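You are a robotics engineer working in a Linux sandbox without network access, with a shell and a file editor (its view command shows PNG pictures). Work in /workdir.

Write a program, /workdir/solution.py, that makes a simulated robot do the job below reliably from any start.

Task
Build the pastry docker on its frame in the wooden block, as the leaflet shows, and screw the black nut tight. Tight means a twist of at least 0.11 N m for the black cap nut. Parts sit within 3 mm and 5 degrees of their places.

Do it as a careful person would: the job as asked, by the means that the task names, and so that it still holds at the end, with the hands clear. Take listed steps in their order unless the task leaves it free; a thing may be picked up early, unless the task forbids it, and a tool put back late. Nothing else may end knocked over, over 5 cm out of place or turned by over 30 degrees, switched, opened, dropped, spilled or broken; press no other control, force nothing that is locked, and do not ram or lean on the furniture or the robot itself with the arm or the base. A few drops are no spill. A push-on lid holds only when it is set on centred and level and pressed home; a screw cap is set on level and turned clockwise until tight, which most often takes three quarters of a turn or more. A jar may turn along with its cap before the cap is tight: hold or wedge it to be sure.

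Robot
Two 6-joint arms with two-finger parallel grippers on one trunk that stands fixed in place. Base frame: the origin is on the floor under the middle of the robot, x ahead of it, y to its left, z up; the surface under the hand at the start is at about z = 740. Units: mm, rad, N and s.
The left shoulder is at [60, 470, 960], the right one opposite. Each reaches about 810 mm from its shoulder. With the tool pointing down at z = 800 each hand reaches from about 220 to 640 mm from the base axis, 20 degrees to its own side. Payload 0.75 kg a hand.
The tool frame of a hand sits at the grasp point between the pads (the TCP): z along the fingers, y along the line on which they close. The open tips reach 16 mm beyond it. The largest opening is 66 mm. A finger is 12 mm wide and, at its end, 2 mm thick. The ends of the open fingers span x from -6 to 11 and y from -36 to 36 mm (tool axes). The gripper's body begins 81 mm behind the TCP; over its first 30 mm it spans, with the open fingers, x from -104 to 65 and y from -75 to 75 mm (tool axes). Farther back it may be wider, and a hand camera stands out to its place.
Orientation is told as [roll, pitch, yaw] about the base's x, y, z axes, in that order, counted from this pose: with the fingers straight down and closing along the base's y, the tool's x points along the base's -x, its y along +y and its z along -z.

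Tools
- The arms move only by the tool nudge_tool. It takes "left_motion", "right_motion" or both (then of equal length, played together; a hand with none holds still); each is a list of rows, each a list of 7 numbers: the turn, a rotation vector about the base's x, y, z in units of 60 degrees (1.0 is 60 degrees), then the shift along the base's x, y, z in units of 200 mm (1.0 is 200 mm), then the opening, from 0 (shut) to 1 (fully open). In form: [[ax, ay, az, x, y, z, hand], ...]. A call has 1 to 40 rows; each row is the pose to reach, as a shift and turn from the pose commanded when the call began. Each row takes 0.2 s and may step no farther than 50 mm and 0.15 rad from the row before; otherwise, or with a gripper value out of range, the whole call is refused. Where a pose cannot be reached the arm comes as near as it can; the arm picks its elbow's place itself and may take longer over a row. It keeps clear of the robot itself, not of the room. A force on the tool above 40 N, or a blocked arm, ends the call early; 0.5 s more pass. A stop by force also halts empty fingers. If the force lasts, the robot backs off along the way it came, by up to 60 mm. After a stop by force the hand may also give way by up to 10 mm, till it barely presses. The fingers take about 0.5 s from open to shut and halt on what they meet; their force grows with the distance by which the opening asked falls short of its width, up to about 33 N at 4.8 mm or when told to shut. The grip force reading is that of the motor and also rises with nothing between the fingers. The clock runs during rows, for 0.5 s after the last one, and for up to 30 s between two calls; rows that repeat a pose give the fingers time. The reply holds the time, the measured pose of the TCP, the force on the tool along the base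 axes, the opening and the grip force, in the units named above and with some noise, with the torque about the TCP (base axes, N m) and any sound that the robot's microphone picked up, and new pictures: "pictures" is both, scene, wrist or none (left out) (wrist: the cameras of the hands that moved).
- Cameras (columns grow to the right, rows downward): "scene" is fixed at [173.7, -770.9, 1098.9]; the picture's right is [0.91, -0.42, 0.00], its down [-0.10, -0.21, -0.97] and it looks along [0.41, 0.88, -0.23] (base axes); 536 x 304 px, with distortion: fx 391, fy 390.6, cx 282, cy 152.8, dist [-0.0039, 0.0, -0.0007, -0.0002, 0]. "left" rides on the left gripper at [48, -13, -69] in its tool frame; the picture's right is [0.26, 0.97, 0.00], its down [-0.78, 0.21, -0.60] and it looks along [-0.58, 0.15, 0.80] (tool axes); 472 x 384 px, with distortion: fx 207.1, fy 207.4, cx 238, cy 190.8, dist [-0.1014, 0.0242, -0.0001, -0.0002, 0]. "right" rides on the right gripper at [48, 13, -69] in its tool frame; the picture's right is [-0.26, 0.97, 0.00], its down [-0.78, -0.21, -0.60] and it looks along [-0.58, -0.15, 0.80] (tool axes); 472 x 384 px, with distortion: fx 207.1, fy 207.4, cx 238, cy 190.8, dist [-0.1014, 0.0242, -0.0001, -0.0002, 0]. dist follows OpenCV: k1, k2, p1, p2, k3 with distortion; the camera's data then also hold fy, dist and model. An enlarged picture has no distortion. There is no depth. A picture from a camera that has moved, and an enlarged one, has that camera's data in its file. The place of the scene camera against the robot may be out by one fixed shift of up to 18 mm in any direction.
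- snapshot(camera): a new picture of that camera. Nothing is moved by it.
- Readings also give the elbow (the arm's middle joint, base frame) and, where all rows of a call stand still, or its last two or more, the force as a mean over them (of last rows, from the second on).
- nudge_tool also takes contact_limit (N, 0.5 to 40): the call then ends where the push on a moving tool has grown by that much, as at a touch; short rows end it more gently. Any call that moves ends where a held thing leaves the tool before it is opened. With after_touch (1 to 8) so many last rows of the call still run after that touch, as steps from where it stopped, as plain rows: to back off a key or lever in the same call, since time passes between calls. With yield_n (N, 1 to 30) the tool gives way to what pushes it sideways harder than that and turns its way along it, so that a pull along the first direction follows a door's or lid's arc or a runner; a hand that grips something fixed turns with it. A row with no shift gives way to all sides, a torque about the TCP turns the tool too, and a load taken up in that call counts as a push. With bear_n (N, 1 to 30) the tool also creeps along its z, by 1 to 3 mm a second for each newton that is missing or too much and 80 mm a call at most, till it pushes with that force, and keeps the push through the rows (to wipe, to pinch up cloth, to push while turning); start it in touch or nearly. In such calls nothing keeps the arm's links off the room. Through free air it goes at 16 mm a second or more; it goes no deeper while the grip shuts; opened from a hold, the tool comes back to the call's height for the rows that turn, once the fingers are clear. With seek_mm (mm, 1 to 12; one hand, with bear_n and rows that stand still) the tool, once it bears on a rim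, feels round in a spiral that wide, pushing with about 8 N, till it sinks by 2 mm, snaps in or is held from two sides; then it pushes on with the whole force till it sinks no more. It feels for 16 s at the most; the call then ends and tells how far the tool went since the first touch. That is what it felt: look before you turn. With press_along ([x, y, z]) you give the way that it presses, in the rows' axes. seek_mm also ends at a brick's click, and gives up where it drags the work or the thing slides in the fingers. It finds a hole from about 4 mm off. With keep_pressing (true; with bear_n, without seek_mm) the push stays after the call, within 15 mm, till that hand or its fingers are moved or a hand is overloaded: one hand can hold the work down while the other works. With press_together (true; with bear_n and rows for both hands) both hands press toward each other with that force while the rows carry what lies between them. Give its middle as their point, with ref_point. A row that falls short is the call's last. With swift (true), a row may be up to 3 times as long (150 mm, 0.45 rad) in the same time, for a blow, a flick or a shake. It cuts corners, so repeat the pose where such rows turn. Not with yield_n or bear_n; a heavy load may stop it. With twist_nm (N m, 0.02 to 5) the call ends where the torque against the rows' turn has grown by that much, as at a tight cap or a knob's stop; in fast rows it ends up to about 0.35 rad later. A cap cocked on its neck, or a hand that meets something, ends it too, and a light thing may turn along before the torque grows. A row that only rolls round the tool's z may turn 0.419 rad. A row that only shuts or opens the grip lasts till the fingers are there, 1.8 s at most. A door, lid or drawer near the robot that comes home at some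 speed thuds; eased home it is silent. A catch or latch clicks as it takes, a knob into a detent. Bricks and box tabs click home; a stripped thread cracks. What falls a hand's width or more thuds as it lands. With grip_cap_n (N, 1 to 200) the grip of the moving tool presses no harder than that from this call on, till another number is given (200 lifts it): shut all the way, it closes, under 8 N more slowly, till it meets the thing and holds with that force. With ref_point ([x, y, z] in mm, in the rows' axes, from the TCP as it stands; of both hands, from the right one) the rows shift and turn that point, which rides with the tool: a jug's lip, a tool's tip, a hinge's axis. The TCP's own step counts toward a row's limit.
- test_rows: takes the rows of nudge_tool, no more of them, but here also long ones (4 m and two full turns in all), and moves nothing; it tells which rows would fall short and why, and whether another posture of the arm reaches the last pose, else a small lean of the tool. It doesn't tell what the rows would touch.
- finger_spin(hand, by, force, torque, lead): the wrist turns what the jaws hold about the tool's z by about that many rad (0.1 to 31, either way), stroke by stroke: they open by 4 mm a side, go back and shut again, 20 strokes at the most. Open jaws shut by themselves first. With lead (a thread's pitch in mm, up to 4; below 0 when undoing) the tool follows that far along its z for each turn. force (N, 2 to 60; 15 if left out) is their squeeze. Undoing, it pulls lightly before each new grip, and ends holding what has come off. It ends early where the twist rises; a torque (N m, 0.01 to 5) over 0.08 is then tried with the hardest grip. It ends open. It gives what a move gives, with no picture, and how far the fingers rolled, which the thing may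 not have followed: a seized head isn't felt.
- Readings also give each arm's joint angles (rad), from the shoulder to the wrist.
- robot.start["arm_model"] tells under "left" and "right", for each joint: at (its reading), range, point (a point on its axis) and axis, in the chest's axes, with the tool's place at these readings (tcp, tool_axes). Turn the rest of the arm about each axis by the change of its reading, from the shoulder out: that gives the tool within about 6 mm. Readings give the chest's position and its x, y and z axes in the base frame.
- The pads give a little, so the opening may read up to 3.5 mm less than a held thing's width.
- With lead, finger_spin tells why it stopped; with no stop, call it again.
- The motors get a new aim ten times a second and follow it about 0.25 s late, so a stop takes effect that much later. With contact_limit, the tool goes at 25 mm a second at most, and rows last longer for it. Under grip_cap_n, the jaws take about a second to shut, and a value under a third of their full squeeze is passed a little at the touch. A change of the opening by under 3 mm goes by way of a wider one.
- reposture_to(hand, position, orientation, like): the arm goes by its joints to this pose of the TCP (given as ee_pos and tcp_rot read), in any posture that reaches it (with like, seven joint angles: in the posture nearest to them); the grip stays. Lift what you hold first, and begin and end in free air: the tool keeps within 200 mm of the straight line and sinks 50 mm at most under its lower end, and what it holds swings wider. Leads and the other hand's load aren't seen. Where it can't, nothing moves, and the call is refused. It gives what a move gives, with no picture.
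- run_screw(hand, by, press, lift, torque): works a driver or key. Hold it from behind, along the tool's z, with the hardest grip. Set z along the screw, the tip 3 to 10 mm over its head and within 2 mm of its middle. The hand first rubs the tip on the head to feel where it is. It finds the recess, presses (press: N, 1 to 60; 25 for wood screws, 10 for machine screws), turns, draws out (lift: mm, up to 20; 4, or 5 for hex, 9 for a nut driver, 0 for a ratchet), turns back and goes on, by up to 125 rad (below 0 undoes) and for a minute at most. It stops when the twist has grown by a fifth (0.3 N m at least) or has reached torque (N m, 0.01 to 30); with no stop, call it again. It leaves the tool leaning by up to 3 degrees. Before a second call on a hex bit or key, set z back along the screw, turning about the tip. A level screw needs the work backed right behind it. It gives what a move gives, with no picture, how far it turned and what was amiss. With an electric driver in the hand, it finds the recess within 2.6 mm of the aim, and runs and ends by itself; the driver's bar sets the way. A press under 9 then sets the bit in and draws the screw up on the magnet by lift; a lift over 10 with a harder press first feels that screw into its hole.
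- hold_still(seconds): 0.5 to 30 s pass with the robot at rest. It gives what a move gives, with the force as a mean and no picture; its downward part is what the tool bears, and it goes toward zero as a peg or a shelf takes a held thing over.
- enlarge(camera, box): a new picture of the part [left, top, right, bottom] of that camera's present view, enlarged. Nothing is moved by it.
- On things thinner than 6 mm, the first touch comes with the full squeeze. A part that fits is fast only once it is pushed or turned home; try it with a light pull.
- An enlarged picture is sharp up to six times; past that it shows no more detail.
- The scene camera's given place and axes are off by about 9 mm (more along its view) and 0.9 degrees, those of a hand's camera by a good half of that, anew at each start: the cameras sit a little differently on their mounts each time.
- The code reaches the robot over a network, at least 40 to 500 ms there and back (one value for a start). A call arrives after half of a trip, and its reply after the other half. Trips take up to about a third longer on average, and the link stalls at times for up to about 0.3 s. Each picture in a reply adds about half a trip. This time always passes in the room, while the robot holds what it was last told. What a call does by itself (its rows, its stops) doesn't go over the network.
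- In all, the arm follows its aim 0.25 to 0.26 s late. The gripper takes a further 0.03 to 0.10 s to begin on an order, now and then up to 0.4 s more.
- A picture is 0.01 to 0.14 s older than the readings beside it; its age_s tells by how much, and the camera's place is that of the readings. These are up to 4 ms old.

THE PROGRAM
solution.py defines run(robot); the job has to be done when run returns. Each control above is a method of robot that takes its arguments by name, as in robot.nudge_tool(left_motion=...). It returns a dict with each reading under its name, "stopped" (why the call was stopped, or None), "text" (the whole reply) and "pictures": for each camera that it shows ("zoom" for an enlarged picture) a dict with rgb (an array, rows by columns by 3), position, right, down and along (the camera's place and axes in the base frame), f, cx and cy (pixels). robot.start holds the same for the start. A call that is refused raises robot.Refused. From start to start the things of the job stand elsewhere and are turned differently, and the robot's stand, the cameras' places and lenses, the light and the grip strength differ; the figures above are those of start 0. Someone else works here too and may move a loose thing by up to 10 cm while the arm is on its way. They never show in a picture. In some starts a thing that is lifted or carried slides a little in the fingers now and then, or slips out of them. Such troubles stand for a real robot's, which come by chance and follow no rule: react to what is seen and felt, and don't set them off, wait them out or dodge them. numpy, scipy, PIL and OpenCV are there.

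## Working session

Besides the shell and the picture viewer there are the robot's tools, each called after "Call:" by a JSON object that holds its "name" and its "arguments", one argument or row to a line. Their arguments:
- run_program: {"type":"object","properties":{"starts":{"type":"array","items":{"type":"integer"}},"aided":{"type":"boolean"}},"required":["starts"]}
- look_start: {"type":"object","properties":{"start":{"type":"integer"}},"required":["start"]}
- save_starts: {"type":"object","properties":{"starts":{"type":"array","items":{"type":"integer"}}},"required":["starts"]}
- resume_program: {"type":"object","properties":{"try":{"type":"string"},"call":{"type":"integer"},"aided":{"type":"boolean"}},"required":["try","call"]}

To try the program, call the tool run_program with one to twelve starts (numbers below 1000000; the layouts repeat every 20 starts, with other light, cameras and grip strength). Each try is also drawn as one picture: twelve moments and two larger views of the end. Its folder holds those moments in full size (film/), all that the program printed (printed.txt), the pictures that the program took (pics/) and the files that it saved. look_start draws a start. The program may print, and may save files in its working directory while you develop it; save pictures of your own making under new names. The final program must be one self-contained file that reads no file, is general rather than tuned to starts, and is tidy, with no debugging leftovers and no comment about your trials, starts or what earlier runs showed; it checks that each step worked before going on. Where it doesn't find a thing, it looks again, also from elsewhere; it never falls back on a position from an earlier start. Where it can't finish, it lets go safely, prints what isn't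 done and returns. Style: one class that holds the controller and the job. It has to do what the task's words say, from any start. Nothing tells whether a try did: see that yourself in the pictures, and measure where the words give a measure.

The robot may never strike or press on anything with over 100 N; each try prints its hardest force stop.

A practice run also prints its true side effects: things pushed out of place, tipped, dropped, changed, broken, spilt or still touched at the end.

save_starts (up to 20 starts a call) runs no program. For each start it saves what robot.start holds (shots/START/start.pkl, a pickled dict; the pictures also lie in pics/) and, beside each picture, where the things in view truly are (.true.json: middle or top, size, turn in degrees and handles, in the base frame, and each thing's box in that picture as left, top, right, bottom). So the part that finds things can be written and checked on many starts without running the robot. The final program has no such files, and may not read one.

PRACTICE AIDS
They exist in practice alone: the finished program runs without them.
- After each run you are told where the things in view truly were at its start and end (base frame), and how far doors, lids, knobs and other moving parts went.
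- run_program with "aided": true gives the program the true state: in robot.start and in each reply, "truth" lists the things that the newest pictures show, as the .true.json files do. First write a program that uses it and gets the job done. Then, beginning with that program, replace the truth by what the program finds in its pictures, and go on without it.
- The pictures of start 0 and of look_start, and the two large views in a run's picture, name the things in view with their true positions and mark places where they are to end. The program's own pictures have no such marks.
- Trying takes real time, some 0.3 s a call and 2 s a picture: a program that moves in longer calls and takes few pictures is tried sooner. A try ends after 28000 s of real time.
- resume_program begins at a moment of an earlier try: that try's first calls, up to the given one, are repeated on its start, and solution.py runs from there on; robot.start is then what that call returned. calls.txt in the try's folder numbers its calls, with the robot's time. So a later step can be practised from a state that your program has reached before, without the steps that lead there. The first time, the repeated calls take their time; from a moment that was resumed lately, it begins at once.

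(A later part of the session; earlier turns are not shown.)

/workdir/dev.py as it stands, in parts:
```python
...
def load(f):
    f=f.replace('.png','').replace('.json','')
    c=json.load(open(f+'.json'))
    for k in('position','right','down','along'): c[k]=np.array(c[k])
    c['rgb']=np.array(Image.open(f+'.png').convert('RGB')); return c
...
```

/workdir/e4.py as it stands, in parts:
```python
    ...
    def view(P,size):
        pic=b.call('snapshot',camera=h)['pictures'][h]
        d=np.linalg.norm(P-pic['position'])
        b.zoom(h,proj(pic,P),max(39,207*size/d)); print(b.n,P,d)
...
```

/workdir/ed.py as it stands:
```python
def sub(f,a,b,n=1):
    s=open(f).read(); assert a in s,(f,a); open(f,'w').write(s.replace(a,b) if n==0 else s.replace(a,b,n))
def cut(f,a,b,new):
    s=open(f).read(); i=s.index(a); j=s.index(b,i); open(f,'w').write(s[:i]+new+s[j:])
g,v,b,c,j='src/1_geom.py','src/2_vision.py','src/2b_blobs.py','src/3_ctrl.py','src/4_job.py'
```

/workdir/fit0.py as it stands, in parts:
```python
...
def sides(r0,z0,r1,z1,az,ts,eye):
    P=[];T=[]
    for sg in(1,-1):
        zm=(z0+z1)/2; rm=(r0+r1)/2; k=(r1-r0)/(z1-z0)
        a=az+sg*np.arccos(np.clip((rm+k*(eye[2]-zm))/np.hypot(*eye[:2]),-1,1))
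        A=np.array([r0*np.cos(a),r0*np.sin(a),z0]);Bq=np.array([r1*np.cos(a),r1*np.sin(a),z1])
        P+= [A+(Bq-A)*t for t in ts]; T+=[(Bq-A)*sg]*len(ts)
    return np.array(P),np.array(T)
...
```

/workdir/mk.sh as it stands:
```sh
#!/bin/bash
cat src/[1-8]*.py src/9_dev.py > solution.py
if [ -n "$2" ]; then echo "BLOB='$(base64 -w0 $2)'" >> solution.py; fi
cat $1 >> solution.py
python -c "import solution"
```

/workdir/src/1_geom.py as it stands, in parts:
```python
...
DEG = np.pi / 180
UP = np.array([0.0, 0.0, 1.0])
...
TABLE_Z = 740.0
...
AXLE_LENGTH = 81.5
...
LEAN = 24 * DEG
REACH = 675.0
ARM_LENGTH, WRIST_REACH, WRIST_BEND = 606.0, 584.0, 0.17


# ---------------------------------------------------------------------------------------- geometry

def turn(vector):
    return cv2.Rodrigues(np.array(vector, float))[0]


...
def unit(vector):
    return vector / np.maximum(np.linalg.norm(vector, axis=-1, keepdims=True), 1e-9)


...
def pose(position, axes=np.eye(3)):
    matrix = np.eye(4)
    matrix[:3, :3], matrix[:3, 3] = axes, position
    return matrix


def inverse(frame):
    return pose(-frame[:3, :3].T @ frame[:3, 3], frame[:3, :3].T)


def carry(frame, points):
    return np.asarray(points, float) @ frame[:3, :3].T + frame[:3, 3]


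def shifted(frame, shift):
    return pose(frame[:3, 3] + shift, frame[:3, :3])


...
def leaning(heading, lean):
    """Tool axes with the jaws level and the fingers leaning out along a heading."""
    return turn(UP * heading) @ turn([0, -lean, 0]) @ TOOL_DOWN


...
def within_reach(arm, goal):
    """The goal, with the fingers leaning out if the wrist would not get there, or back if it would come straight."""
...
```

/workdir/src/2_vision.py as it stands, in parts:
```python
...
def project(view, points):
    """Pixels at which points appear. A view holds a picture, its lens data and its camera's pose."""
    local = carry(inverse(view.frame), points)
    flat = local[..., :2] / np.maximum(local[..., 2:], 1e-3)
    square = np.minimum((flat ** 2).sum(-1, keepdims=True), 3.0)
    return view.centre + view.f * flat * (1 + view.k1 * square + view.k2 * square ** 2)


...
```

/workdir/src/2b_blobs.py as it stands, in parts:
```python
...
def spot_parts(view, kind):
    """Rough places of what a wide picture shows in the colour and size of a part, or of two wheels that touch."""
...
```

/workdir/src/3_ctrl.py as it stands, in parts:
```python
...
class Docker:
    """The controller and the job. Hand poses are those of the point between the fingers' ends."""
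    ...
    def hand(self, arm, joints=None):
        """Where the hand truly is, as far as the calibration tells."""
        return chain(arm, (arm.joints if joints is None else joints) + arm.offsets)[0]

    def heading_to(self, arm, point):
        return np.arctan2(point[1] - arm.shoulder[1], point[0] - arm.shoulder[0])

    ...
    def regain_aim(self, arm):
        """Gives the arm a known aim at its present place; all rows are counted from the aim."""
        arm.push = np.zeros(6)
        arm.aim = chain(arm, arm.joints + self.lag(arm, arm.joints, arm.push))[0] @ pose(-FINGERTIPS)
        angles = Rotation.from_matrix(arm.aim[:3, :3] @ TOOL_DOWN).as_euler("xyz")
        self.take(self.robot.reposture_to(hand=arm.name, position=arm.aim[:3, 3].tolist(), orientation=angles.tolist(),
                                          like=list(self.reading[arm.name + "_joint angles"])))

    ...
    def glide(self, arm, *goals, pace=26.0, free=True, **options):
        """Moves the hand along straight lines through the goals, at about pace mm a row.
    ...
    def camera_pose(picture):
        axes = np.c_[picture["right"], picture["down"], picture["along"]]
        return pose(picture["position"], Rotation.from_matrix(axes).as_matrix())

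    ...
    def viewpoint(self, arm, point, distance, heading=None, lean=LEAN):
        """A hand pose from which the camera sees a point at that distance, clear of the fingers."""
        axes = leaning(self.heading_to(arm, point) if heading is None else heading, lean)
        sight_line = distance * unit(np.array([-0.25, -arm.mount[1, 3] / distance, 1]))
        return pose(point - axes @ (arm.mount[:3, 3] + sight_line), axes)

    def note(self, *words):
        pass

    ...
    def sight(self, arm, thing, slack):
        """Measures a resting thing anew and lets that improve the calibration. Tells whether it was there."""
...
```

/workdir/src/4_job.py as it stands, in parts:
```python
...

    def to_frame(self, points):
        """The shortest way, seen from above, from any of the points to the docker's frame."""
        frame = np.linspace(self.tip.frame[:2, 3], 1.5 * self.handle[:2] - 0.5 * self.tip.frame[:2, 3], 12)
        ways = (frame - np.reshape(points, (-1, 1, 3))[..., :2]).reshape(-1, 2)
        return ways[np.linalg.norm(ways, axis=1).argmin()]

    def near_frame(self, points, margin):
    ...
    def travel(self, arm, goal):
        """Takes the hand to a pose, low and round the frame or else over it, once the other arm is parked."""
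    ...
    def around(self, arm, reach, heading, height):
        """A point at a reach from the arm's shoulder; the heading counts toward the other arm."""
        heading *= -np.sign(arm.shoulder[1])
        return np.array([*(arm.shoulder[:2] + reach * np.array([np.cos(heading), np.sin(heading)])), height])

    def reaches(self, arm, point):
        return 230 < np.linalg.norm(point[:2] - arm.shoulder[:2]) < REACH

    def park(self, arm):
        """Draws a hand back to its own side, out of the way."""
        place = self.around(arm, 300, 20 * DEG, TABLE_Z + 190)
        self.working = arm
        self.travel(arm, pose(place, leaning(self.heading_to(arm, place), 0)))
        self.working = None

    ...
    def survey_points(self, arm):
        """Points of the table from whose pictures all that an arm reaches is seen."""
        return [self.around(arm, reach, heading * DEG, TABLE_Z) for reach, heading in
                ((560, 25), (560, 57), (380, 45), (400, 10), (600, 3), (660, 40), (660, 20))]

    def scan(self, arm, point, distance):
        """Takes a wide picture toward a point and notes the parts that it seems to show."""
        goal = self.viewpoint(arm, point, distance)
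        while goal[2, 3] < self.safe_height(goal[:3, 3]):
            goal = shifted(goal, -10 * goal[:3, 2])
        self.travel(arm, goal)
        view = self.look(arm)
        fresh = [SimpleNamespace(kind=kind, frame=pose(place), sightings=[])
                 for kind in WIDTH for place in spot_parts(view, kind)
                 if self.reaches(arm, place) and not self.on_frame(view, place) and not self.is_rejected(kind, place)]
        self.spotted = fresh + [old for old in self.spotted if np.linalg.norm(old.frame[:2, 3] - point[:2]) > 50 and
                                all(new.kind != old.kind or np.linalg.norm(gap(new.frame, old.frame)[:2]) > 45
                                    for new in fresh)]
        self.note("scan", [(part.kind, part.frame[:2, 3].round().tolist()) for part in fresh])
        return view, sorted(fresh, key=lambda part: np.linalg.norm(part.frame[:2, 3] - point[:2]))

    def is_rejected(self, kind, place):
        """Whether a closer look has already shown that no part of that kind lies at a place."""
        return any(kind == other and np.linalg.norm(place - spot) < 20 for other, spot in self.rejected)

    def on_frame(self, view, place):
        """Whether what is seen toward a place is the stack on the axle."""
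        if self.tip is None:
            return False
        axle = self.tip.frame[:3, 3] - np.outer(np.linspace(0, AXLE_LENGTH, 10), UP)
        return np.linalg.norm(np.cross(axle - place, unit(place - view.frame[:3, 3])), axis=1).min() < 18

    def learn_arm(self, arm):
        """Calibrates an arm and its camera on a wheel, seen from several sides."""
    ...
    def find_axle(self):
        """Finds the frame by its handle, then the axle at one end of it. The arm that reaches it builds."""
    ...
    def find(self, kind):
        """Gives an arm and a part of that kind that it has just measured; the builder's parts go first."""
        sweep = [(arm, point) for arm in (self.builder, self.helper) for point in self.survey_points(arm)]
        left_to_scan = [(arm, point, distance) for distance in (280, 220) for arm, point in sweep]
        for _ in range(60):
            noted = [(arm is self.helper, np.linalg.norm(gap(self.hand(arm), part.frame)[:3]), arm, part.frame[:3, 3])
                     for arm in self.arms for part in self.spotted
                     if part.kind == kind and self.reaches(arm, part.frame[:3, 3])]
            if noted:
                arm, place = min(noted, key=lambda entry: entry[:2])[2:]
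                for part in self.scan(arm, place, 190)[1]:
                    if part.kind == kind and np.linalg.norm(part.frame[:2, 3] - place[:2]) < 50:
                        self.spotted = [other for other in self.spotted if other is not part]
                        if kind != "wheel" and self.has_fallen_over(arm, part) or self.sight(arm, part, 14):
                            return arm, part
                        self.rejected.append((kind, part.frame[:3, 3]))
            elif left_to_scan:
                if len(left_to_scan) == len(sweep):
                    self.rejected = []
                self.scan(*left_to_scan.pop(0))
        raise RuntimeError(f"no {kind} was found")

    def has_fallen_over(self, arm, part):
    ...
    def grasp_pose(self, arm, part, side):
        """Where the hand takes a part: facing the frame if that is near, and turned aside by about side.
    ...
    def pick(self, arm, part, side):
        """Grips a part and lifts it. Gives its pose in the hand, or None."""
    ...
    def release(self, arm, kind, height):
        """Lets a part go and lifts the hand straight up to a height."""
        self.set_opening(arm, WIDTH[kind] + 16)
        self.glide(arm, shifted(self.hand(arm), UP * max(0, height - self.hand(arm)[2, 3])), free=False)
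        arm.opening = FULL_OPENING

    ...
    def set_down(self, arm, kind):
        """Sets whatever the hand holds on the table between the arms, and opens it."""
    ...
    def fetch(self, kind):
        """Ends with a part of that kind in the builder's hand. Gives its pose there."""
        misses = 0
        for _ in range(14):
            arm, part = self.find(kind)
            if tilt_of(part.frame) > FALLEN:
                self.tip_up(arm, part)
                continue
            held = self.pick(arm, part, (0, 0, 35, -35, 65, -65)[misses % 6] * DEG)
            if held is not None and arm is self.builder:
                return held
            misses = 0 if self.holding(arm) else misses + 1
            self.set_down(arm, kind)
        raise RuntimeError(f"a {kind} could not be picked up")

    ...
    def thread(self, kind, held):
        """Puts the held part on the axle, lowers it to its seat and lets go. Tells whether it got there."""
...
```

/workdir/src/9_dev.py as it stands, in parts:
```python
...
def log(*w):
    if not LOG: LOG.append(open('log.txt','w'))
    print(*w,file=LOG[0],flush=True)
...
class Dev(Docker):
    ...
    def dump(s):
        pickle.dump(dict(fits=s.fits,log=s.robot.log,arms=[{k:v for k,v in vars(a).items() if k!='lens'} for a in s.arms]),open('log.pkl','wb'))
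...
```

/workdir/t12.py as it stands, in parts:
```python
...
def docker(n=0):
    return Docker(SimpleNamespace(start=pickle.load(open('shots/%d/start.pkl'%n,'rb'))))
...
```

View /workdir/v/m.png

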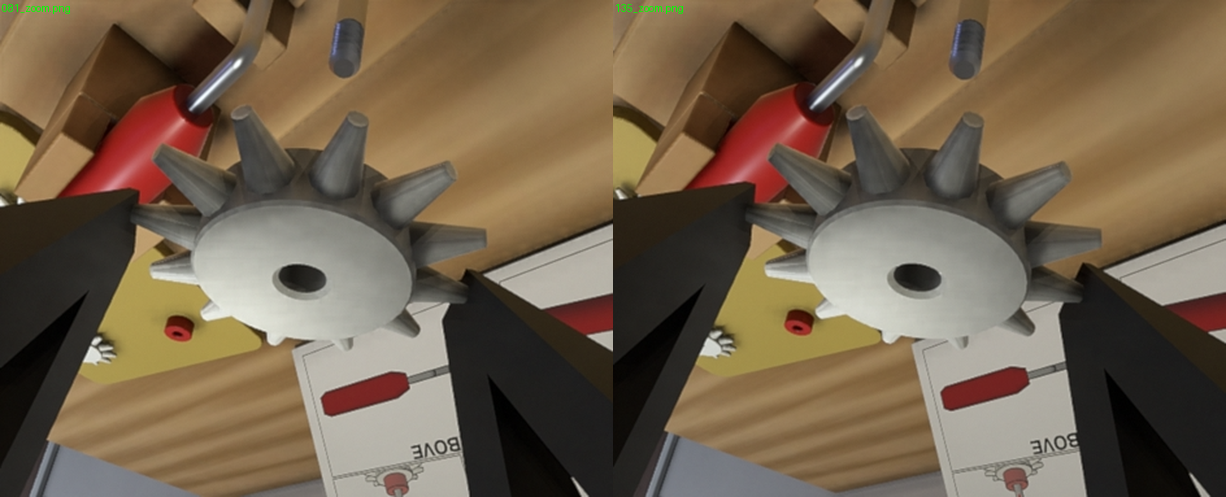

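```bash
cd /workdir && cat > t20.py <<'E'
import re,glob,sys,numpy as np
for f in sorted(glob.glob('runs/01[4-9]_*/log.txt')+glob.glob('runs/02*/log.txt')+glob.glob('runs/01[4-9]_*/printed.txt')+glob.glob('runs/020_*/printed.txt')):
    L=open(f).read().split('\n'); out=[]
    for i,l in enumerate(L):
        if 'DROP' in l or ('STOPPED' in l and 'torque' not in l):
            src=re.search(r'\[ ?([-\d.]+) +([-\d.]+) +([-\d.]+) *\]$',l)
            for k in range(i+1,min(i+40,len(L)-1)):
                if 'LEVEL' in L[k]: out.append('onaxle'); break
                m=re.search(r'seen (\w+).*score ([\d.]+)',L[k])
                t=re.search(r'TRUE.*\[([-\d.]+), ([-\d.]+), ([-\d.]+)\] tilt (\d+)',L[k+1])
                if m and t and float(m[2])>.4 and any('scan' in x for x in L[i:k]):
                    p=np.array([float(t[q]) for q in (1,2,3)])
                    out.append('%s%s(%d,%d,%d%s)'%('' if 'DROP' in l else 'REAL:',m[1][0],*p,'' if int(t[4])<10 or int(t[4])>170 else ' t'+t[4])); break
    if out: print(f[5:16],' '.join(out))
E
python t20.py; cat t12.py | head -30
```

```text
018_start11 REAL:s(638,-201,754)
018_start14 REAL:w(616,-290,754)
018_start2/ onaxle
018_start6/ onaxle
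018_start7/ REAL:s(408,58,745) onaxle
019_start0/ s(397,130,745) s(401,128,745) s(413,116,745) s(399,130,745) n(512,304,757) n(567,268,757) n(559,269,757) n(567,264,757) n(571,268,757)
019_start1/ s(413,104,745) s(417,101,745) s(367,143,745) n(511,298,757) n(562,253,757) n(582,244,757) n(587,244,757) n(579,245,757)
019_start10 s(420,103,745) s(395,123,745) s(428,92,745) s(400,117,745) n(520,296,757) n(560,260,757) n(565,257,757)
019_start12 s(400,102,745) s(406,98,745) s(382,122,745) s(387,117,745) n(511,298,757)
019_start13 s(428,111,745) s(410,121,745) s(426,111,745) s(411,110,745) n(511,298,757) n(572,260,757)
019_start2/ s(401,135,745) s(410,138,745) s(405,134,745) s(410,125,745) n(518,288,757) n(567,274,757)
019_start3/ s(420,104,745) s(404,123,745) n(511,298,757)
019_start4/ s(391,118,745) s(378,131,745) s(389,117,745) s(380,132,745) n(515,305,757) n(553,256,757)
019_start5/ s(428,116,745) s(387,163,745) s(399,144,745) s(404,141,745) n(512,285,757) n(558,287,757)
019_start6/ s(398,114,745) s(393,120,745) s(422,92,745) s(444,68,745) n(510,301,757) n(555,257,757) n(582,236,757) n(553,259,757) n(554,257,757)
019_start8/ s(391,134,745) s(398,126,745) s(406,118,745) REAL:s(513,-279,754)
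019_start9/ s(420,101,745) s(426,89,745) s(375,141,745) s(429,89,745) n(520,297,757) n(556,260,757) n(560,258,757) n(596,242,757) n(558,257,757)
020_start20 REAL:w(354,-14,745)
020_start23 REAL:w(625,-285,754)
020_start29 REAL:s(606,-172,754)
021_start21 s(596,165,754) REAL:w(554,-209,754) w(554,-209,754) s(472,-82,745) s(427,-26,745)
021_start23 REAL:s(599,162,754) s(397,5,745) s(406,10,745) s(469,36,745) s(467,31,745)
021_start32 w(527,135,745) w(527,133,745) s(391,-31,745) s(423,-11,745)
021_start33 s(598,94,745) s(555,77,773) REAL:s(364,-91,745) s(364,-91,745) REAL:w(414,-61,745) s(515,-149,745)
021_start34 w(550,131,745) s(626,-200,754) s(491,29,773) s(505,40,773) n(529,144,748)
021_start35 w(523,131,745) w(543,135,745) s(355,20,745) w(448,35,745)
021_start36 w(522,131,745) w(567,131,745) s(357,7,745) s(395,21,745) n(525,210,757)
021_start37 s(513,-304,754) s(629,-202,754) w(622,-293,754) w(367,-36,745)
021_start38 w(621,-270,754) s(417,8,745) s(440,41,745) s(494,58,773)
021_start39 w(550,131,748 t170) w(590,208,754) w(519,174,754) s(404,-95,745) n(517,260,757) n(492,177,762 t90)
from dev import *
import sys
sys.path.insert(0,'.')
g={}
for f in ('src/1_geom.py','src/2_vision.py','src/2b_blobs.py','src/3_ctrl.py','src/4_job.py'):
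    pass
exec(''.join(open(f).read() for f in ('src/1_geom.py','src/2_vision.py','src/2b_blobs.py','src/3_ctrl.py','src/4_job.py')),g)
globals().update(g)
def docker(n=0):
    return Docker(SimpleNamespace(start=pickle.load(open('shots/%d/start.pkl'%n,'rb'))))
if __name__=='__main__':
    d=docker(); a=d.arms[0]
    for r in (250,300,350,400,450,500,550,600,650):
        p=d.around(a,r,40*DEG,TABLE_Z+5); h=d.heading_to(a,p); out=[]
        for F in (pose(p,leaning(h,LEAN)),pose(p+UP*40,leaning(h,LEAN)),pose(p+UP*150,leaning(h,LEAN)),d.viewpoint(a,p,190),d.viewpoint(a,p,280),d.viewpoint(a,p,150,h,30*DEG)):
            J=a.home_joints.copy(); S=d.hand(a)
            for s in np.linspace(0,1,30): J=solve_joints(a,within_reach(a,between(S,F,s)),J)
            out.append(J[[2,3,4]])
        print(r,*out)
    for n in range(20):
        T={}
        for f in glob.glob('shots/%d/pics/*.true.json'%n):
            t=json.load(open(f)); t=t if isinstance(t,list) else t.get('things',t)
            for x in t: T[(x['name'],tuple(x['centre']))]=x
        dd=docker(n)
        rs=[min(np.linalg.norm(np.array(c[:2])-a.shoulder[:2]) for a in dd.arms) for (nm,c) in T if any(k in nm for k in('wheel','spacer','nut'))]
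        print(n,len(rs),np.round(sorted(rs)), dd.arms[0].shoulder, [(c) for nm,c in T if 'block' in nm])
```

```bash
cd /workdir && cat > t21.py <<'E'
from t12 import *
from PIL import Image
d=docker(8); a=d.arms[0]; print(a.wrist,a.shoulder)
for r in (600,650,675,700,720,740,760):
    p=d.around(a,r,27*DEG,TABLE_Z+3); h=d.heading_to(a,p)
    L=lambda F: round(np.degrees(np.arccos(-within_reach(a,F)[2,2])),1)
    v=d.viewpoint(a,p,190); w=within_reach(a,v)
    print(r,[L(pose(p+UP*z,leaning(h,LEAN))) for z in (0,7,40,140)],'view',L(v),v[:3,3].round(),'cam h',carry(within_reach(a,pose(p,leaning(h,LEAN))),a.mount[:3,3])[2].round()-740)
for f in sorted(glob.glob('runs/022_start48/pics/*_left.png')):
    if int(f.split('/')[-1][:3])<150: continue
    j=json.load(open(f[:-3]+'json')); rgb=np.float32(Image.open(f).convert('RGB'))
    v=SimpleNamespace(rgb=rgb,frame=Docker.camera_pose(j),f=j['f'],centre=np.array([j['cx'],j['cy']]),k1=j['dist'][0],k2=j['dist'][1])
    print(f[-12:],project(v,np.array([706,133,745.])).round(),[p[:2].round().tolist() for p in spot_parts(v,'wheel')])
E
python t21.py
```

```text
[  -3.47   -0.01 -215.75] [ 59.91 470.02 960.2 ]
600 [np.float64(24.0), np.float64(24.0), np.float64(24.0), np.float64(24.0)] view 24.0 [558. 217. 832.] cam h 63.0
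650 [np.float64(24.0), np.float64(24.0), np.float64(24.0), np.float64(24.0)] view 24.0 [602. 194. 832.] cam h 63.0
675 [np.float64(26.0), np.float64(26.0), np.float64(26.0), np.float64(29.5)] view 24.0 [625. 183. 832.] cam h 60.0
700 [np.float64(34.0), np.float64(34.0), np.float64(33.5), np.float64(36.5)] view 24.0 [647. 171. 832.] cam h 49.0
720 [np.float64(41.0), np.float64(41.0), np.float64(40.5), np.float64(42.5)] view 28.0 [665. 162. 832.] cam h 39.0
740 [np.float64(49.5), np.float64(49.0), np.float64(47.5), np.float64(49.0)] view 34.0 [682. 153. 832.] cam h 25.0
760 [np.float64(60.0), np.float64(60.0), np.float64(57.0), np.float64(56.5)] view 40.0 [700. 144. 832.] cam h 7.0
153_left.png [316. 169.] [[695.0, 141.0], [557.0, 54.0]]
174_left.png [437. 214.] [[367.0, 5.0]]
218_left.png [436. 217.] []
265_left.png [439. 213.] [[369.0, 6.0]]
308_left.png [439. 215.] []
332_left.png [192. 182.] []
334_left.png [396. 194.] []
336_left.png [283. 226.] []
338_left.png [112. 196.] []
340_left.png [  6. 111.] []
343_left.png [311. 166.] [[697.0, 139.0]]
345_left.png [149. 136.] [[686.0, 147.0]]
364_left.png [187. 195.] []
366_left.png [423. 210.] []
368_left.png [291. 240.] []
370_left.png [101. 209.] []
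372_left.png [-48. 106.] []
375_left.png [314. 161.] [[699.0, 138.0]]
377_left.png [132. 140.] [[682.0, 143.0]]
```

```bash
cd /workdir && cat > t22.py <<'E'
from t12 import *
d=docker(8); a=d.arms[0]
tip=np.array([536,64.5,865.5]); d.tip=SimpleNamespace(frame=pose(tip)); d.handle=np.array([536,-50,818.])
lo,hi=np.array([-107,-75,-300]),np.array([62,75,-97])
def clear(h):
    axle=tip-np.outer(np.linspace(0,81,9),UP); l=carry(inverse(h),axle)
    return np.maximum(lo-l,l-hi).max(1).min()
for p in [(527,135,743),(550,131,743),(567,131,743),(590,130,743),(598,94,743),(610,60,743),(610,20,743),(640,90,743),(660,60,743),(680,100,743),(706,133,743),(555,77,771),(491,29,771),(469,36,743),(470,90,743)]:
    p=np.array(p,float); h0=d.heading_to(a,p); out=[]
    part=SimpleNamespace(kind='spacer',frame=pose(p-3*UP))
    g0=within_reach(a,d.grasp_pose(a,part,0))
    for s in range(-90,91,15):
        F=within_reach(a,pose(p,leaning(h0+s*DEG,LEAN)))
        out.append('%4d/%2d'%(clear(F),abs(np.degrees(np.arcsin(F[2,1])))))
    print(p[:2].astype(int),'r%d'%np.linalg.norm((p-a.shoulder)[:2]),'now %3d'%clear(g0),*out)
E
python t22.py
```

```text
[527 135] r574 now  13    6/ 0   10/ 0   13/ 0   13/ 0   12/ 0    9/ 0    4/ 0   -1/ 0   -5/ 0   -3/ 0   -7/ 0  -14/ 0  -26/ 0
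[550 131] r595 now  11   11/ 5   12/ 0   12/ 0   10/ 0    7/ 0    2/ 0   -4/ 0   -7/ 0   -7/ 0  -12/ 0  -20/ 0  -33/ 0  -37/ 5
[567 131] r609 now  11   15/ 9   15/ 2   12/ 0    9/ 0    3/ 0   -2/ 0   -2/ 0   -2/ 0   -6/ 0  -15/ 0  -29/ 0  -39/ 2  -40/ 9
[590 130] r629 now  11   16/15   17/ 8   12/ 2    6/ 0    3/ 0    9/ 0    9/ 0    3/ 0   -7/ 0  -22/ 0  -36/ 2  -36/ 8  -28/15
[598  94] r656 now  -3    0/23    0/16   -2/ 9   -7/ 3   -6/ 0   -8/ 0  -15/ 0  -26/ 0  -38/ 0  -40/ 3  -41/ 9  -41/16  -42/23
[610  60] r686 now -21  -17/32  -17/26  -19/18  -24/10  -20/ 5  -23/ 1  -34/ 0  -43/ 1  -45/ 5  -45/10  -45/18  -45/26  -45/32
[610  20] r710 now -42  -38/41  -38/35  -40/26  -43/17  -44/ 9  -50/ 4  -52/ 0  -52/ 4  -51/ 9  -49/17  -48/26  -47/35  -47/41
[640  90] r693 now   3    9/35    5/28   -5/20    2/12   14/ 6   13/ 2    3/ 0  -14/ 2  -31/ 6  -41/12  -41/20  -40/28  -36/35
[660  60] r726 now  -8    0/44   -6/42  -16/32  -11/22    1/13    1/ 5   -8/ 0  -27/ 5  -41/13  -50/22  -53/32  -52/42  -52/44
[680 100] r722 now  29   29/44   19/39    8/30   19/20   37/12   39/ 5   29/ 0    4/ 5  -13/12  -24/20  -25/30  -20/39  -16/44
[706 133] r728 now  64   63/44   46/43   33/33   46/22   69/13   74/ 6   64/ 0   35/ 6   12/13   -1/22    2/33    9/43   12/44
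[555  77] r632 now  16   18/15   18/ 9   17/ 3   14/ 0   12/ 0   10/ 0    7/ 0    5/ 0    3/ 0    2/ 0    2/ 3    2/ 9    2/15
[491  29] r616 now  29   -9/11   -9/ 4   -8/ 0   -3/ 0    1/ 0    7/ 0   13/ 0   19/ 0   24/ 0   28/ 0   31/ 0   34/ 4   34/11
[469  36] r596 now  11  -38/ 5  -32/ 0  -19/ 0   -8/ 0   -3/ 0   -2/ 0   -4/ 0    2/ 0    7/ 0   11/ 0   14/ 0   14/ 0   14/ 5
[470  90] r559 now  13   -9/ 0   -4/ 0   -4/ 0   -3/ 0    2/ 0    8/ 0   11/ 0   13/ 0   13/ 0   11/ 0    7/ 0    2/ 0   -4/ 0
```

```bash
cd /workdir && python - <<'E'
from ed import *
sub(g,'''REACH = 675.0
ARM_LENGTH, WRIST_REACH, WRIST_BEND = 606.0, 584.0, 0.17
''','''ARM_LENGTH, WRIST_REACH, WRIST_BEND = 606.0, 584.0, 0.17

# How far from the shoulder a hand works at its usual lean, and how far it gets leaning right out.
REACH, FAR_REACH = 675.0, 745.0

# The corners of the box round the gripper's body, from the fingers' ends.
BODY = np.array([[-107.0, -75.0, -300.0], [62.0, 75.0, -97.0]])
''')
sub(j,'''    def reaches(self, arm, point):
        return 230 < np.linalg.norm(point[:2] - arm.shoulder[:2]) < REACH
''','''    def reaches(self, arm, point, limit=REACH):
        return 230 < np.linalg.norm(point[:2] - arm.shoulder[:2]) < limit
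''')
sub(j,'''                 if self.reaches(arm, place) and not self.on_frame(view, place) and not self.is_rejected(kind, place)]
''','''                 if self.reaches(arm, place, FAR_REACH)
                 and not self.on_frame(view, place) and not self.is_rejected(kind, place)]
''')
sub(j,'''        axle = self.tip.frame[:3, 3] - np.outer(np.linspace(0, AXLE_LENGTH, 10), UP)
        return np.linalg.norm(np.cross(axle - place, unit(place - view.frame[:3, 3])), axis=1).min() < 18
''','''        return np.linalg.norm(np.cross(self.axle() - place, unit(place - view.frame[:3, 3])), axis=1).min() < 18
''')
sub(j,'''    def to_frame(self, points):
        """The shortest way, seen from above, from any of the points to the docker's frame."""
        frame = np.linspace(self.tip.frame[:2, 3], 1.5 * self.handle[:2] - 0.5 * self.tip.frame[:2, 3], 12)
        ways = (frame - np.reshape(points, (-1, 1, 3))[..., :2]).reshape(-1, 2)
        return ways[np.linalg.norm(ways, axis=1).argmin()]
''','''    def axle(self):
        """Points along the axle, from its tip down."""
        return self.tip.frame[:3, 3] - np.outer(np.linspace(0, AXLE_LENGTH, 10), UP)

    def spine(self):
        """Points along the frame at the handle's height, from the axle to the handle's end."""
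        way = np.r_[self.handle[:2] - self.tip.frame[:2, 3], 0]
        return self.handle + np.outer(np.linspace(-1, 0.5, 12), way)

    def to_frame(self, points):
        """The shortest way, seen from above, from any of the points to the docker's frame."""
        ways = (self.spine() - np.reshape(points, (-1, 1, 3)))[..., :2].reshape(-1, 2)
        return ways[np.linalg.norm(ways, axis=1).argmin()]

    def room_at(self, arm, goal):
        """How far the box round the gripper's body stays from the frame, with the hand at a pose."""
        frame = carry(inverse(within_reach(arm, goal)), np.r_[self.axle(), self.spine()])
        return np.maximum(BODY[0] - frame, frame - BODY[1]).max(1).min()
''')
cut(j,'''        """Gives an arm and a part of that kind''','''                for part in self.scan(arm, place, 190)[1]:''','''        """Gives an arm and a part of that kind that it has just measured. Near parts and the builder's go first."""
        sweep = [(arm, point) for arm in (self.builder, self.helper) for point in self.survey_points(arm)]
        left_to_scan = [(arm, point, distance) for distance in (280, 220) for arm, point in sweep]
        for _ in range(60):
            places = [part.frame[:3, 3] for part in self.spotted if part.kind == kind]
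            noted = [(arm, place) for arm in self.arms for place in places if self.reaches(arm, place, FAR_REACH)]
            if noted:
                arm, place = min(noted, key=lambda entry: self.effort(*entry))
''')
sub(j,'''        raise RuntimeError(f"no {kind} was found")
''','''        raise RuntimeError(f"no {kind} was found within reach")

    def effort(self, arm, place):
        """Ranks how hard it is to fetch a part from a place with an arm."""
        return not self.reaches(arm, place), arm is self.helper, np.linalg.norm(place - self.hand(arm)[:3, 3])
''')
sub(j,'''            held = self.pick(arm, part, (0, 0, 35, -35, 65, -65)[misses % 6] * DEG)
''','''            sides = [side for side in DEG * np.array([0, 0, 35, -35, 65, -65])
                     if self.room_at(arm, self.grasp_pose(arm, part, side)) > -12]
            if not sides:
                raise RuntimeError(f"a {kind} lies behind the frame, where the hand has no room")
            held = self.pick(arm, part, sides[misses % len(sides)])
''')
E
cat > t22.py <<'E'
from t12 import *
d=docker(8)
tip=np.array([536,64.5,865.5]); d.tip=SimpleNamespace(frame=pose(tip)); d.handle=np.array([536,-50,818.])
for x in range(440,741,20):
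    row=''
    for y in range(200,-201,-20):
        p=np.array([x,y,740.]); part=SimpleNamespace(kind='spacer',frame=pose(p))
        ok=[a for a in d.arms if d.reaches(a,p,FAR_REACH)]
        if abs(x-536)<45 and abs(y)<105: row+='   #'; continue
        if not ok: row+='   .'; continue
        a=min(ok,key=lambda a:d.effort(a,p))
        row+=' %s%2d'%(a.name[0],np.clip(max(d.room_at(a,d.grasp_pose(a,part,s*DEG)) for s in (0,35,-35,65,-65)),-9,99)) if max(d.room_at(a,d.grasp_pose(a,part,s*DEG)) for s in (0,35,-35,65,-65))>-12 else ' %sXX'%a.name[0]
    print(x,row)
E
python t22.py; cat x11.py
```

```text
440  l90 l71 l55 l47 l36 l31 l28 l24 l30 l35 l37 l40 l53 l52 l50 r66 r67 r68 r71 r76 r81
460  l80 l62 l44 l36 l25 l18 l16 l15 l16 l20 l30 l37 l44 l51 r58 r57 r59 r61 r65 r70 r74
480  l69 l52 l36 l25 l16 l11 l 8 l 7 l 9 l13 l16 l25 l34 r49 r49 r49 r51 r54 r59 r65 r71
500  l62 l46 l32 l18 l11   #   #   #   #   #   #   #   #   #   #   # r43 r47 r53 r61 r68
520  l61 l41 l26 l15 l 8   #   #   #   #   #   #   #   #   #   #   # r36 r42 r50 r58 r66
540  l59 l41 l26 l15 l 7   #   #   #   #   #   #   #   #   #   #   # r33 r41 r49 r57 r65
560  l57 l43 l28 l16 l 9   #   #   #   #   #   #   #   #   #   #   # r35 r43 r51 r59 r66
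580  l65 l47 l30 l19 l11   #   #   #   #   #   #   #   #   #   #   # r35 r44 r53 r61 r66
600  l74 l57 l39 l22 l11 l 3 l-5 lXX lXX lXX lXX lXX lXX r 0 r11 r22 r33 r43 r52 r59 r66
620  l83 l66 l49 l32 l19 l10 l-2 lXX lXX lXX lXX lXX rXX r-8 r 4 r16 r28 r38 r46 r55 r64
640  l91 l74 l58 l43 l29 l16 l 4 l-8 lXX lXX   . rXX rXX rXX r-3 r 7 r17 r28 r39 r51 r61
660  l99 l82 l67 l53 l39 l26 l12 l-2 lXX   .   .   . rXX r-5 r 6 r17 r29 r40 r52 r63 r76
680  l99 l91 l76 l62 l46 l32 l16 l 0   .   .   .   .   . r-1 r13 r26 r38 r51 r63 r75 r88
700  l99 l98 l83 l67 l52 l37   .   .   .   .   .   .   .   .   . r30 r44 r58 r72 r85 r98
720  l99 l99 l89 l74   .   .   .   .   .   .   .   .   .   .   .   .   . r62 r78 r92 r99
740  l99 l99   .   .   .   .   .   .   .   .   .   .   .   .   .   .   .   .   . r94 r99
class Clumsy(Dev):
    drops=0; careful=False
    def tip_up(s,arm,part):
        s.careful=True; s.note('TIP UP',part.kind,part.frame[:3,3],part.frame[:3,2]); super().tip_up(arm,part); s.careful=False
    def send(s,arm,aims,**o):
        kind=ORDER[min(s.level,7)]
        if s.careful or not s.holding(arm) or len(aims)<12 or len(aims)>38 or o or s.drops>=6 or np.linalg.norm(gap(aims[0],aims[-1])[:2])<60 or s.rng.random()>dict(wheel=.2,spacer=.4,nut=.7)[kind] or (s.drops>=4 and kind!='nut'):
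            return super().send(arm,aims,**o)
        s.drops+=1; k=int(s.rng.integers(5,len(aims))); tilt=kind!='wheel' and s.rng.random()<.6 and aims[k][2,3]<880
        aims=list(aims[:k+1])
        if tilt: aims+=[aims[-1]@pose(0,turn([0,-.12*i,0])) for i in range(1,5)]; aims=[a if i<=k else shifted(a,UP*8*(i-k)) for i,a in enumerate(aims)]
        rows=[[*(gap(arm.aim,a)[3:]/(60*DEG)),*(gap(arm.aim,a)[:3]/200),0.] for a in aims]
        for r in rows[-3+2*tilt:]: r[-1]=min(1.,(WIDTH[kind]+10)/66)
        s.take(s.robot.nudge_tool(**{arm.name+'_motion':np.array(rows[:40]).tolist()})); s.regain_aim(arm); s.set_opening(arm,0)
        s.note('DROP',kind,'tilted' if tilt else '',s.hand(arm)[:3,3]); return True
def run(robot):
    d=Clumsy(robot); d.rng=np.random.default_rng(int(abs(robot.start['left_ee_pos'][0])*10)+int(robot.start['pictures']['left']['rgb'].sum())%1000)
    try: d.run()
    finally: d.dump()
```

```bash
cd /workdir && cat > x12.py <<'E'
PL=[(703,133),(690,160),(670,80),(640,100),(662,62),(695,105),(690,-130),(660,-85),(703,-160),(680,-75),(620,85),(625,-70)]
class Far(Dev):
    only=None
    def scan(s,arm,point,distance):
        v,f=super().scan(arm,point,distance)
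        if s.only is not None:
            ok=lambda p: np.linalg.norm(p.frame[:2,3]-s.only[:2])<55 or p.frame[0,3]<430
            s.spotted=[p for p in s.spotted if ok(p)]; f=[p for p in f if ok(p)]
        return v,f
    def build(s):
        for arm in s.arms: s.regain_aim(arm)
        for arm in (s.helper,s.builder): s.learn_arm(arm)
        s.find_axle()
        for kind in ('wheel','spacer','nut'):
            p=np.array([*PL[s.rng.integers(len(PL)) if kind!='wheel' else s.k],TABLE_Z+0.])
            if kind=='nut' and p[1]<0: p[1]*=-1; p[1]+=20
            arm=s.builder if p[1]>0 else s.helper
            s.only=None
            pl=[q for q in s.scan(arm,s.survey_points(arm)[0],280)[1] if q.kind==kind]
            if not pl: s.note('HARNESS none',kind); continue
            part=[q for q in s.scan(arm,pl[0].frame[:3,3],190)[1] if q.kind==kind][0]
            if not s.sight(arm,part,14) or s.pick(arm,part,0) is None: s.note('HARNESS miss'); s.set_down(arm,kind); continue
            g=s.grasp_pose(arm,SimpleNamespace(kind='nut',frame=pose(p)),0)
            s.travel(arm,shifted(g,UP*45)); s.glide(arm,shifted(g,UP*(6 if kind=='wheel' else 1)),pace=8,free=False); s.release(arm,kind,TABLE_Z+50)
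            s.park(arm); s.spotted=[]; s.only=p; s.note('FAR',kind,p)
            held=s.fetch(kind); s.note('GOT',kind)
            s.only=None
            if kind=='nut': s.set_down(s.builder,kind)
            else:
                ok=s.thread(kind,held); s.note('THREADED',ok); s.level+=1
def run(robot):
    d=Far(robot); d.rng=np.random.default_rng(int(abs(robot.start['left_ee_pos'][0])*10)); d.k=int(d.rng.integers(len(PL)))
    try: d.run()
    finally: d.dump()
E
./mk.sh x12.py
```

```text
(no output)
```

Call:
{"name": "run_program", "arguments": {
  "starts": [0,1,2,3,4,5,6,7],
  "aided": true
}}

```text
start 0: the program ran to its end; ended at 276 s after 122 calls; force stops 0; side effects: none; picture: runs/024_start0/film.png
truly, at the start (base frame, mm): spiked wheel middle [507.0, 216.0, 754.0], turned -91.0 degrees; red spacer middle [632.0, -216.0, 754.0], turned -93.0 degrees; spiked wheel middle [517.0, -220.0, 754.0], turned -81.0 degrees; red spacer middle [620.0, 209.0, 754.0], turned -91.0 degrees; spiked wheel middle [617.0, 296.0, 754.0], turned -71.0 degrees; red spacer middle [507.0, -308.0, 754.0], turned -93.0 degrees; spiked wheel middle [618.0, -305.0, 754.0], turned -86.0 degrees; black cap nut middle [512.0, 304.0, 757.0], turned -91.0 degrees; docker frame middle [536.0, -13.0, 817.0], turned -90.0 degrees; wooden assembly block middle [536.0, 0.0, 783.0], turned -90.0 degrees; yellow cutting board middle [566.0, 255.0, 744.0], turned -91.0 degrees; yellow cutting board middle [570.0, -263.0, 744.0], turned -93.0 degrees
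truly, at the end (base frame, mm): red spacer middle [632.0, -216.0, 754.0], turned -93.0 degrees; spiked wheel middle [681.0, -134.0, 745.0], turned -154.0 degrees; red spacer middle [620.0, 209.0, 754.0], turned -91.0 degrees; spiked wheel middle [617.0, 296.0, 754.0], turned -71.0 degrees; red spacer middle [507.0, -308.0, 754.0], turned -93.0 degrees; spiked wheel middle [618.0, -305.0, 754.0], turned -86.0 degrees; yellow cutting board middle [566.0, 255.0, 744.0], turned -91.0 degrees; yellow cutting board middle [570.0, -263.0, 744.0], turned -93.0 degrees; docker frame middle [536.0, -13.0, 817.0], turned -90.0 degrees
Not done: no wheel was found within reach. Still to fit: wheel, spacer, wheel, spacer, wheel, spacer, wheel, nut.

start 1: the program ran to its end; ended at 620 s after 283 calls; force stops 0; side effects: none; picture: runs/024_start1/film.png
truly, at the start (base frame, mm): spiked wheel middle [508.0, 210.0, 754.0], turned -90.0 degrees; red spacer middle [644.0, -209.0, 754.0], turned -101.0 degrees; spiked wheel middle [529.0, -197.0, 754.0], turned -89.0 degrees; red spacer middle [621.0, 205.0, 754.0], turned -90.0 degrees; spiked wheel middle [616.0, 292.0, 754.0], turned -70.0 degrees; red spacer middle [508.0, -283.0, 754.0], turned -101.0 degrees; spiked wheel middle [617.0, -296.0, 754.0], turned -94.0 degrees; black cap nut middle [511.0, 298.0, 757.0], turned -90.0 degrees; docker frame middle [536.0, -13.0, 817.0], turned -90.0 degrees; wooden assembly block middle [536.0, 0.0, 783.0], turned -90.0 degrees; yellow cutting board middle [566.0, 250.0, 744.0], turned -90.0 degrees
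truly, at the end (base frame, mm): spiked wheel middle [528.0, 65.0, 789.0], turned -118.0 degrees; red spacer middle [644.0, -209.0, 754.0], turned -101.0 degrees; spiked wheel middle [529.0, -197.0, 754.0], turned -89.0 degrees; red spacer middle [528.0, 65.0, 799.0], turned -163.0 degrees; red spacer middle [508.0, -283.0, 754.0], turned -101.0 degrees; spiked wheel middle [617.0, -296.0, 754.0], turned -94.0 degrees; black cap nut middle [365.0, -4.0, 748.0], turned -135.0 degrees; yellow cutting board middle [565.0, 246.0, 744.0], turned -91.0 degrees; yellow cutting board middle [576.0, -247.0, 744.0], turned -101.0 degrees; docker frame middle [532.0, -14.0, 817.0], turned -87.0 degrees
The docker is built and its nut is tight.

start 2: the program ran to its end; ended at 226 s after 130 calls; force stops 0; side effects: none; picture: runs/024_start2/film.png
truly, at the start (base frame, mm): spiked wheel middle [513.0, 200.0, 754.0], turned -91.0 degrees; red spacer middle [626.0, -200.0, 754.0], turned -90.0 degrees; spiked wheel middle [511.0, -210.0, 754.0], turned -78.0 degrees; red spacer middle [626.0, 192.0, 754.0], turned -91.0 degrees; spiked wheel middle [623.0, 280.0, 754.0], turned -71.0 degrees; red spacer middle [506.0, -298.0, 754.0], turned -90.0 degrees; spiked wheel middle [616.0, -290.0, 754.0], turned -83.0 degrees; black cap nut middle [518.0, 288.0, 757.0], turned -91.0 degrees; docker frame middle [536.0, -13.0, 817.0], turned -90.0 degrees; yellow cutting board middle [566.0, -250.0, 744.0], turned -90.0 degrees; wooden assembly block middle [536.0, 0.0, 783.0], turned -90.0 degrees; yellow cutting board middle [572.0, 239.0, 744.0], turned -91.0 degrees
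truly, at the end (base frame, mm): spiked wheel middle [513.0, 200.0, 754.0], turned -91.0 degrees; red spacer middle [626.0, -200.0, 754.0], turned -90.0 degrees; spiked wheel middle [511.0, -210.0, 754.0], turned -78.0 degrees; red spacer middle [536.0, 64.0, 789.0], turned -128.0 degrees; spiked wheel middle [566.0, 256.0, 754.0], turned -73.0 degrees; red spacer middle [506.0, -298.0, 754.0], turned -90.0 degrees; spiked wheel middle [616.0, -290.0, 754.0], turned -83.0 degrees; black cap nut middle [381.0, 3.0, 748.0], turned -127.0 degrees; yellow cutting board middle [566.0, -250.0, 744.0], turned -90.0 degrees; yellow cutting board middle [572.0, 239.0, 744.0], turned -91.0 degrees; docker frame middle [536.0, -14.0, 817.0], turned -90.0 degrees
The docker is built and its nut is tight.

start 3: the program ran to its end; ended at 245 s after 121 calls; force stops 0; side effects: none; picture: runs/024_start3/film.png
truly, at the start (base frame, mm): spiked wheel middle [508.0, 210.0, 754.0], turned -90.0 degrees; red spacer middle [648.0, -198.0, 754.0], turned -99.0 degrees; spiked wheel middle [533.0, -190.0, 754.0], turned -87.0 degrees; red spacer middle [621.0, 205.0, 754.0], turned -90.0 degrees; spiked wheel middle [616.0, 292.0, 754.0], turned -70.0 degrees; red spacer middle [515.0, -277.0, 754.0], turned -99.0 degrees; spiked wheel middle [625.0, -286.0, 754.0], turned -92.0 degrees; black cap nut middle [511.0, 298.0, 757.0], turned -90.0 degrees; docker frame middle [536.0, -13.0, 817.0], turned -90.0 degrees; wooden assembly block middle [536.0, 0.0, 783.0], turned -90.0 degrees; yellow cutting board middle [581.0, -238.0, 744.0], turned -99.0 degrees; yellow cutting board middle [566.0, 250.0, 744.0], turned -90.0 degrees
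truly, at the end (base frame, mm): spiked wheel middle [700.0, 136.0, 745.0], turned -85.0 degrees; red spacer middle [648.0, -198.0, 754.0], turned -99.0 degrees; spiked wheel middle [533.0, -190.0, 754.0], turned -87.0 degrees; red spacer middle [621.0, 205.0, 754.0], turned -90.0 degrees; spiked wheel middle [616.0, 292.0, 754.0], turned -70.0 degrees; red spacer middle [515.0, -277.0, 754.0], turned -99.0 degrees; spiked wheel middle [625.0, -286.0, 754.0], turned -92.0 degrees; black cap nut middle [511.0, 298.0, 757.0], turned -90.0 degrees; yellow cutting board middle [566.0, 250.0, 744.0], turned -90.0 degrees; yellow cutting board middle [581.0, -238.0, 744.0], turned -99.0 degrees; docker frame middle [536.0, -13.0, 817.0], turned -90.0 degrees; wooden assembly block middle [536.0, 0.0, 783.0], turned -90.0 degrees
Not done: no wheel was found within reach. Still to fit: wheel, spacer, wheel, spacer, wheel, spacer, wheel, nut.

start 4: the program ran to its end; ended at 496 s after 249 calls; force stops 0; side effects: none; picture: runs/024_start4/film.png
truly, at the start (base frame, mm): spiked wheel middle [507.0, 217.0, 754.0], turned -94.0 degrees; red spacer middle [627.0, -182.0, 754.0], turned -90.0 degrees; spiked wheel middle [512.0, -193.0, 754.0], turned -78.0 degrees; red spacer middle [619.0, 205.0, 754.0], turned -94.0 degrees; spiked wheel middle [620.0, 292.0, 754.0], turned -74.0 degrees; red spacer middle [507.0, -281.0, 754.0], turned -90.0 degrees; spiked wheel middle [617.0, -272.0, 754.0], turned -83.0 degrees; black cap nut middle [515.0, 305.0, 757.0], turned -94.0 degrees; docker frame middle [536.0, -13.0, 817.0], turned -90.0 degrees; wooden assembly block middle [536.0, 0.0, 783.0], turned -90.0 degrees; yellow cutting board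 middle [567.0, 253.0, 744.0], turned -94.0 degrees
truly, at the end (base frame, mm): spiked wheel middle [507.0, 217.0, 754.0], turned -94.0 degrees; red spacer middle [627.0, -182.0, 754.0], turned -90.0 degrees; spiked wheel middle [512.0, -193.0, 754.0], turned -78.0 degrees; red spacer middle [619.0, 205.0, 754.0], turned -94.0 degrees; spiked wheel middle [620.0, 292.0, 754.0], turned -74.0 degrees; red spacer middle [507.0, -281.0, 754.0], turned -90.0 degrees; spiked wheel middle [681.0, -81.0, 745.0], turned -58.0 degrees; black cap nut middle [515.0, 305.0, 757.0], turned -94.0 degrees; yellow cutting board middle [567.0, 253.0, 744.0], turned -94.0 degrees; yellow cutting board middle [567.0, -232.0, 744.0], turned -90.0 degrees; docker frame middle [536.0, -13.0, 817.0], turned -90.0 degrees; wooden assembly block middle [536.0, 0.0, 783.0], turned -90.0 degrees
Not done: a wheel could not be picked up. Still to fit: wheel, spacer, wheel, spacer, wheel, spacer, wheel, nut.

start 5: the program ran to its end; ended at 501 s after 252 calls; force stops 0; side effects: none; picture: runs/024_start5/film.png
truly, at the start (base frame, mm): spiked wheel middle [511.0, 197.0, 754.0], turned -89.0 degrees; red spacer middle [625.0, -182.0, 754.0], turned -85.0 degrees; spiked wheel middle [511.0, -202.0, 754.0], turned -73.0 degrees; red spacer middle [624.0, 195.0, 754.0], turned -89.0 degrees; spiked wheel middle [617.0, 282.0, 754.0], turned -69.0 degrees; red spacer middle [513.0, -290.0, 754.0], turned -85.0 degrees; spiked wheel middle [622.0, -273.0, 754.0], turned -78.0 degrees; black cap nut middle [512.0, 285.0, 757.0], turned -89.0 degrees; docker frame middle [536.0, -13.0, 817.0], turned -90.0 degrees; yellow cutting board middle [569.0, -237.0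, 744.0], turned -85.0 degrees; wooden assembly block middle [536.0, 0.0, 783.0], turned -90.0 degrees; yellow cutting board middle [568.0, 238.0, 744.0], turned -89.0 degrees
truly, at the end (base frame, mm): spiked wheel middle [508.0, 197.0, 754.0], turned -90.0 degrees; red spacer middle [625.0, -182.0, 754.0], turned -85.0 degrees; spiked wheel middle [511.0, -202.0, 754.0], turned -73.0 degrees; red spacer middle [621.0, 192.0, 754.0], turned -90.0 degrees; spiked wheel middle [536.0, 64.0, 789.0], turned -122.0 degrees; red spacer middle [537.0, 64.0, 799.0], turned -51.0 degrees; spiked wheel middle [622.0, -273.0, 754.0], turned -78.0 degrees; black cap nut middle [377.0, 16.0, 748.0], turned -124.0 degrees; yellow cutting board middle [569.0, -237.0, 744.0], turned -85.0 degrees; yellow cutting board middle [565.0, 236.0, 744.0], turned -90.0 degrees; docker frame middle [536.0, -14.0, 817.0], turned -91.0 degrees; wooden assembly block middle [536.0, 0.0, 783.0], turned -90.0 degrees
The docker is built and its nut is tight.

start 6: the program ran to its end; ended at 718 s after 363 calls; force stops 0; side effects: none; picture: runs/024_start6/film.png
truly, at the start (base frame, mm): spiked wheel middle [509.0, 213.0, 754.0], turned -89.0 degrees; red spacer middle [626.0, -200.0, 754.0], turned -90.0 degrees; spiked wheel middle [511.0, -210.0, 754.0], turned -78.0 degrees; red spacer middle [622.0, 211.0, 754.0], turned -89.0 degrees; spiked wheel middle [615.0, 298.0, 754.0], turned -69.0 degrees; red spacer middle [506.0, -298.0, 754.0], turned -90.0 degrees; spiked wheel middle [616.0, -290.0, 754.0], turned -83.0 degrees; black cap nut middle [510.0, 301.0, 757.0], turned -89.0 degrees; docker frame middle [536.0, -13.0, 817.0], turned -90.0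 degrees; wooden assembly block middle [536.0, 0.0, 783.0], turned -90.0 degrees; yellow cutting board middle [566.0, -250.0, 744.0], turned -90.0 degrees; yellow cutting board middle [566.0, 255.0, 744.0], turned -89.0 degrees
truly, at the end (base frame, mm): red spacer middle [678.0, -75.0, 745.0], turned -80.0 degrees; spiked wheel middle [536.0, 65.0, 789.0], turned 91.0 degrees; red spacer middle [622.0, 211.0, 754.0], turned -89.0 degrees; spiked wheel middle [615.0, 298.0, 754.0], turned -69.0 degrees; red spacer middle [505.0, -299.0, 754.0], turned -90.0 degrees; spiked wheel middle [615.0, -290.0, 754.0], turned -83.0 degrees; yellow cutting board middle [565.0, -250.0, 744.0], turned -90.0 degrees; yellow cutting board middle [566.0, 255.0, 744.0], turned -89.0 degrees; docker frame middle [536.0, -13.0, 817.0], turned -90.0 degrees; wooden assembly block middle [536.0, 0.0, 783.0], turned -90.0 degrees
Not done: a spacer could not be picked up. Still to fit: spacer, wheel, spacer, wheel, spacer, wheel, nut.

start 7: the program ran to its end; ended at 458 s after 205 calls; force stops 0; side effects: none; picture: runs/024_start7/film.png
truly, at the start (base frame, mm): spiked wheel middle [508.0, 210.0, 754.0], turned -90.0 degrees; red spacer middle [619.0, -184.0, 754.0], turned -81.0 degrees; spiked wheel middle [506.0, -211.0, 754.0], turned -69.0 degrees; red spacer middle [621.0, 205.0, 754.0], turned -90.0 degrees; spiked wheel middle [616.0, 292.0, 754.0], turned -70.0 degrees; red spacer middle [515.0, -299.0, 754.0], turned -81.0 degrees; spiked wheel middle [622.0, -275.0, 754.0], turned -74.0 degrees; black cap nut middle [511.0, 298.0, 757.0], turned -90.0 degrees; docker frame middle [536.0, -13.0, 817.0], turned -90.0 degrees; yellow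 cutting board middle [566.0, 250.0, 744.0], turned -90.0 degrees; wooden assembly block middle [536.0, 0.0, 783.0], turned -90.0 degrees; yellow cutting board middle [567.0, -243.0, 744.0], turned -81.0 degrees
truly, at the end (base frame, mm): red spacer middle [619.0, -184.0, 754.0], turned -81.0 degrees; spiked wheel middle [506.0, -211.0, 754.0], turned -69.0 degrees; red spacer middle [536.0, 66.0, 799.0], turned -123.0 degrees; spiked wheel middle [536.0, 66.0, 789.0], turned -120.0 degrees; red spacer middle [515.0, -299.0, 754.0], turned -81.0 degrees; spiked wheel middle [622.0, -275.0, 754.0], turned -74.0 degrees; black cap nut middle [377.0, -1.0, 748.0], turned -127.0 degrees; yellow cutting board middle [566.0, 250.0, 744.0], turned -90.0 degrees; yellow cutting board middle [567.0, -243.0, 744.0], turned -81.0 degrees; docker frame middle [536.0, -13.0, 817.0], turned -90.0 degrees; wooden assembly block middle [536.0, 0.0, 783.0], turned -90.0 degrees
The docker is built and its nut is tight.
```

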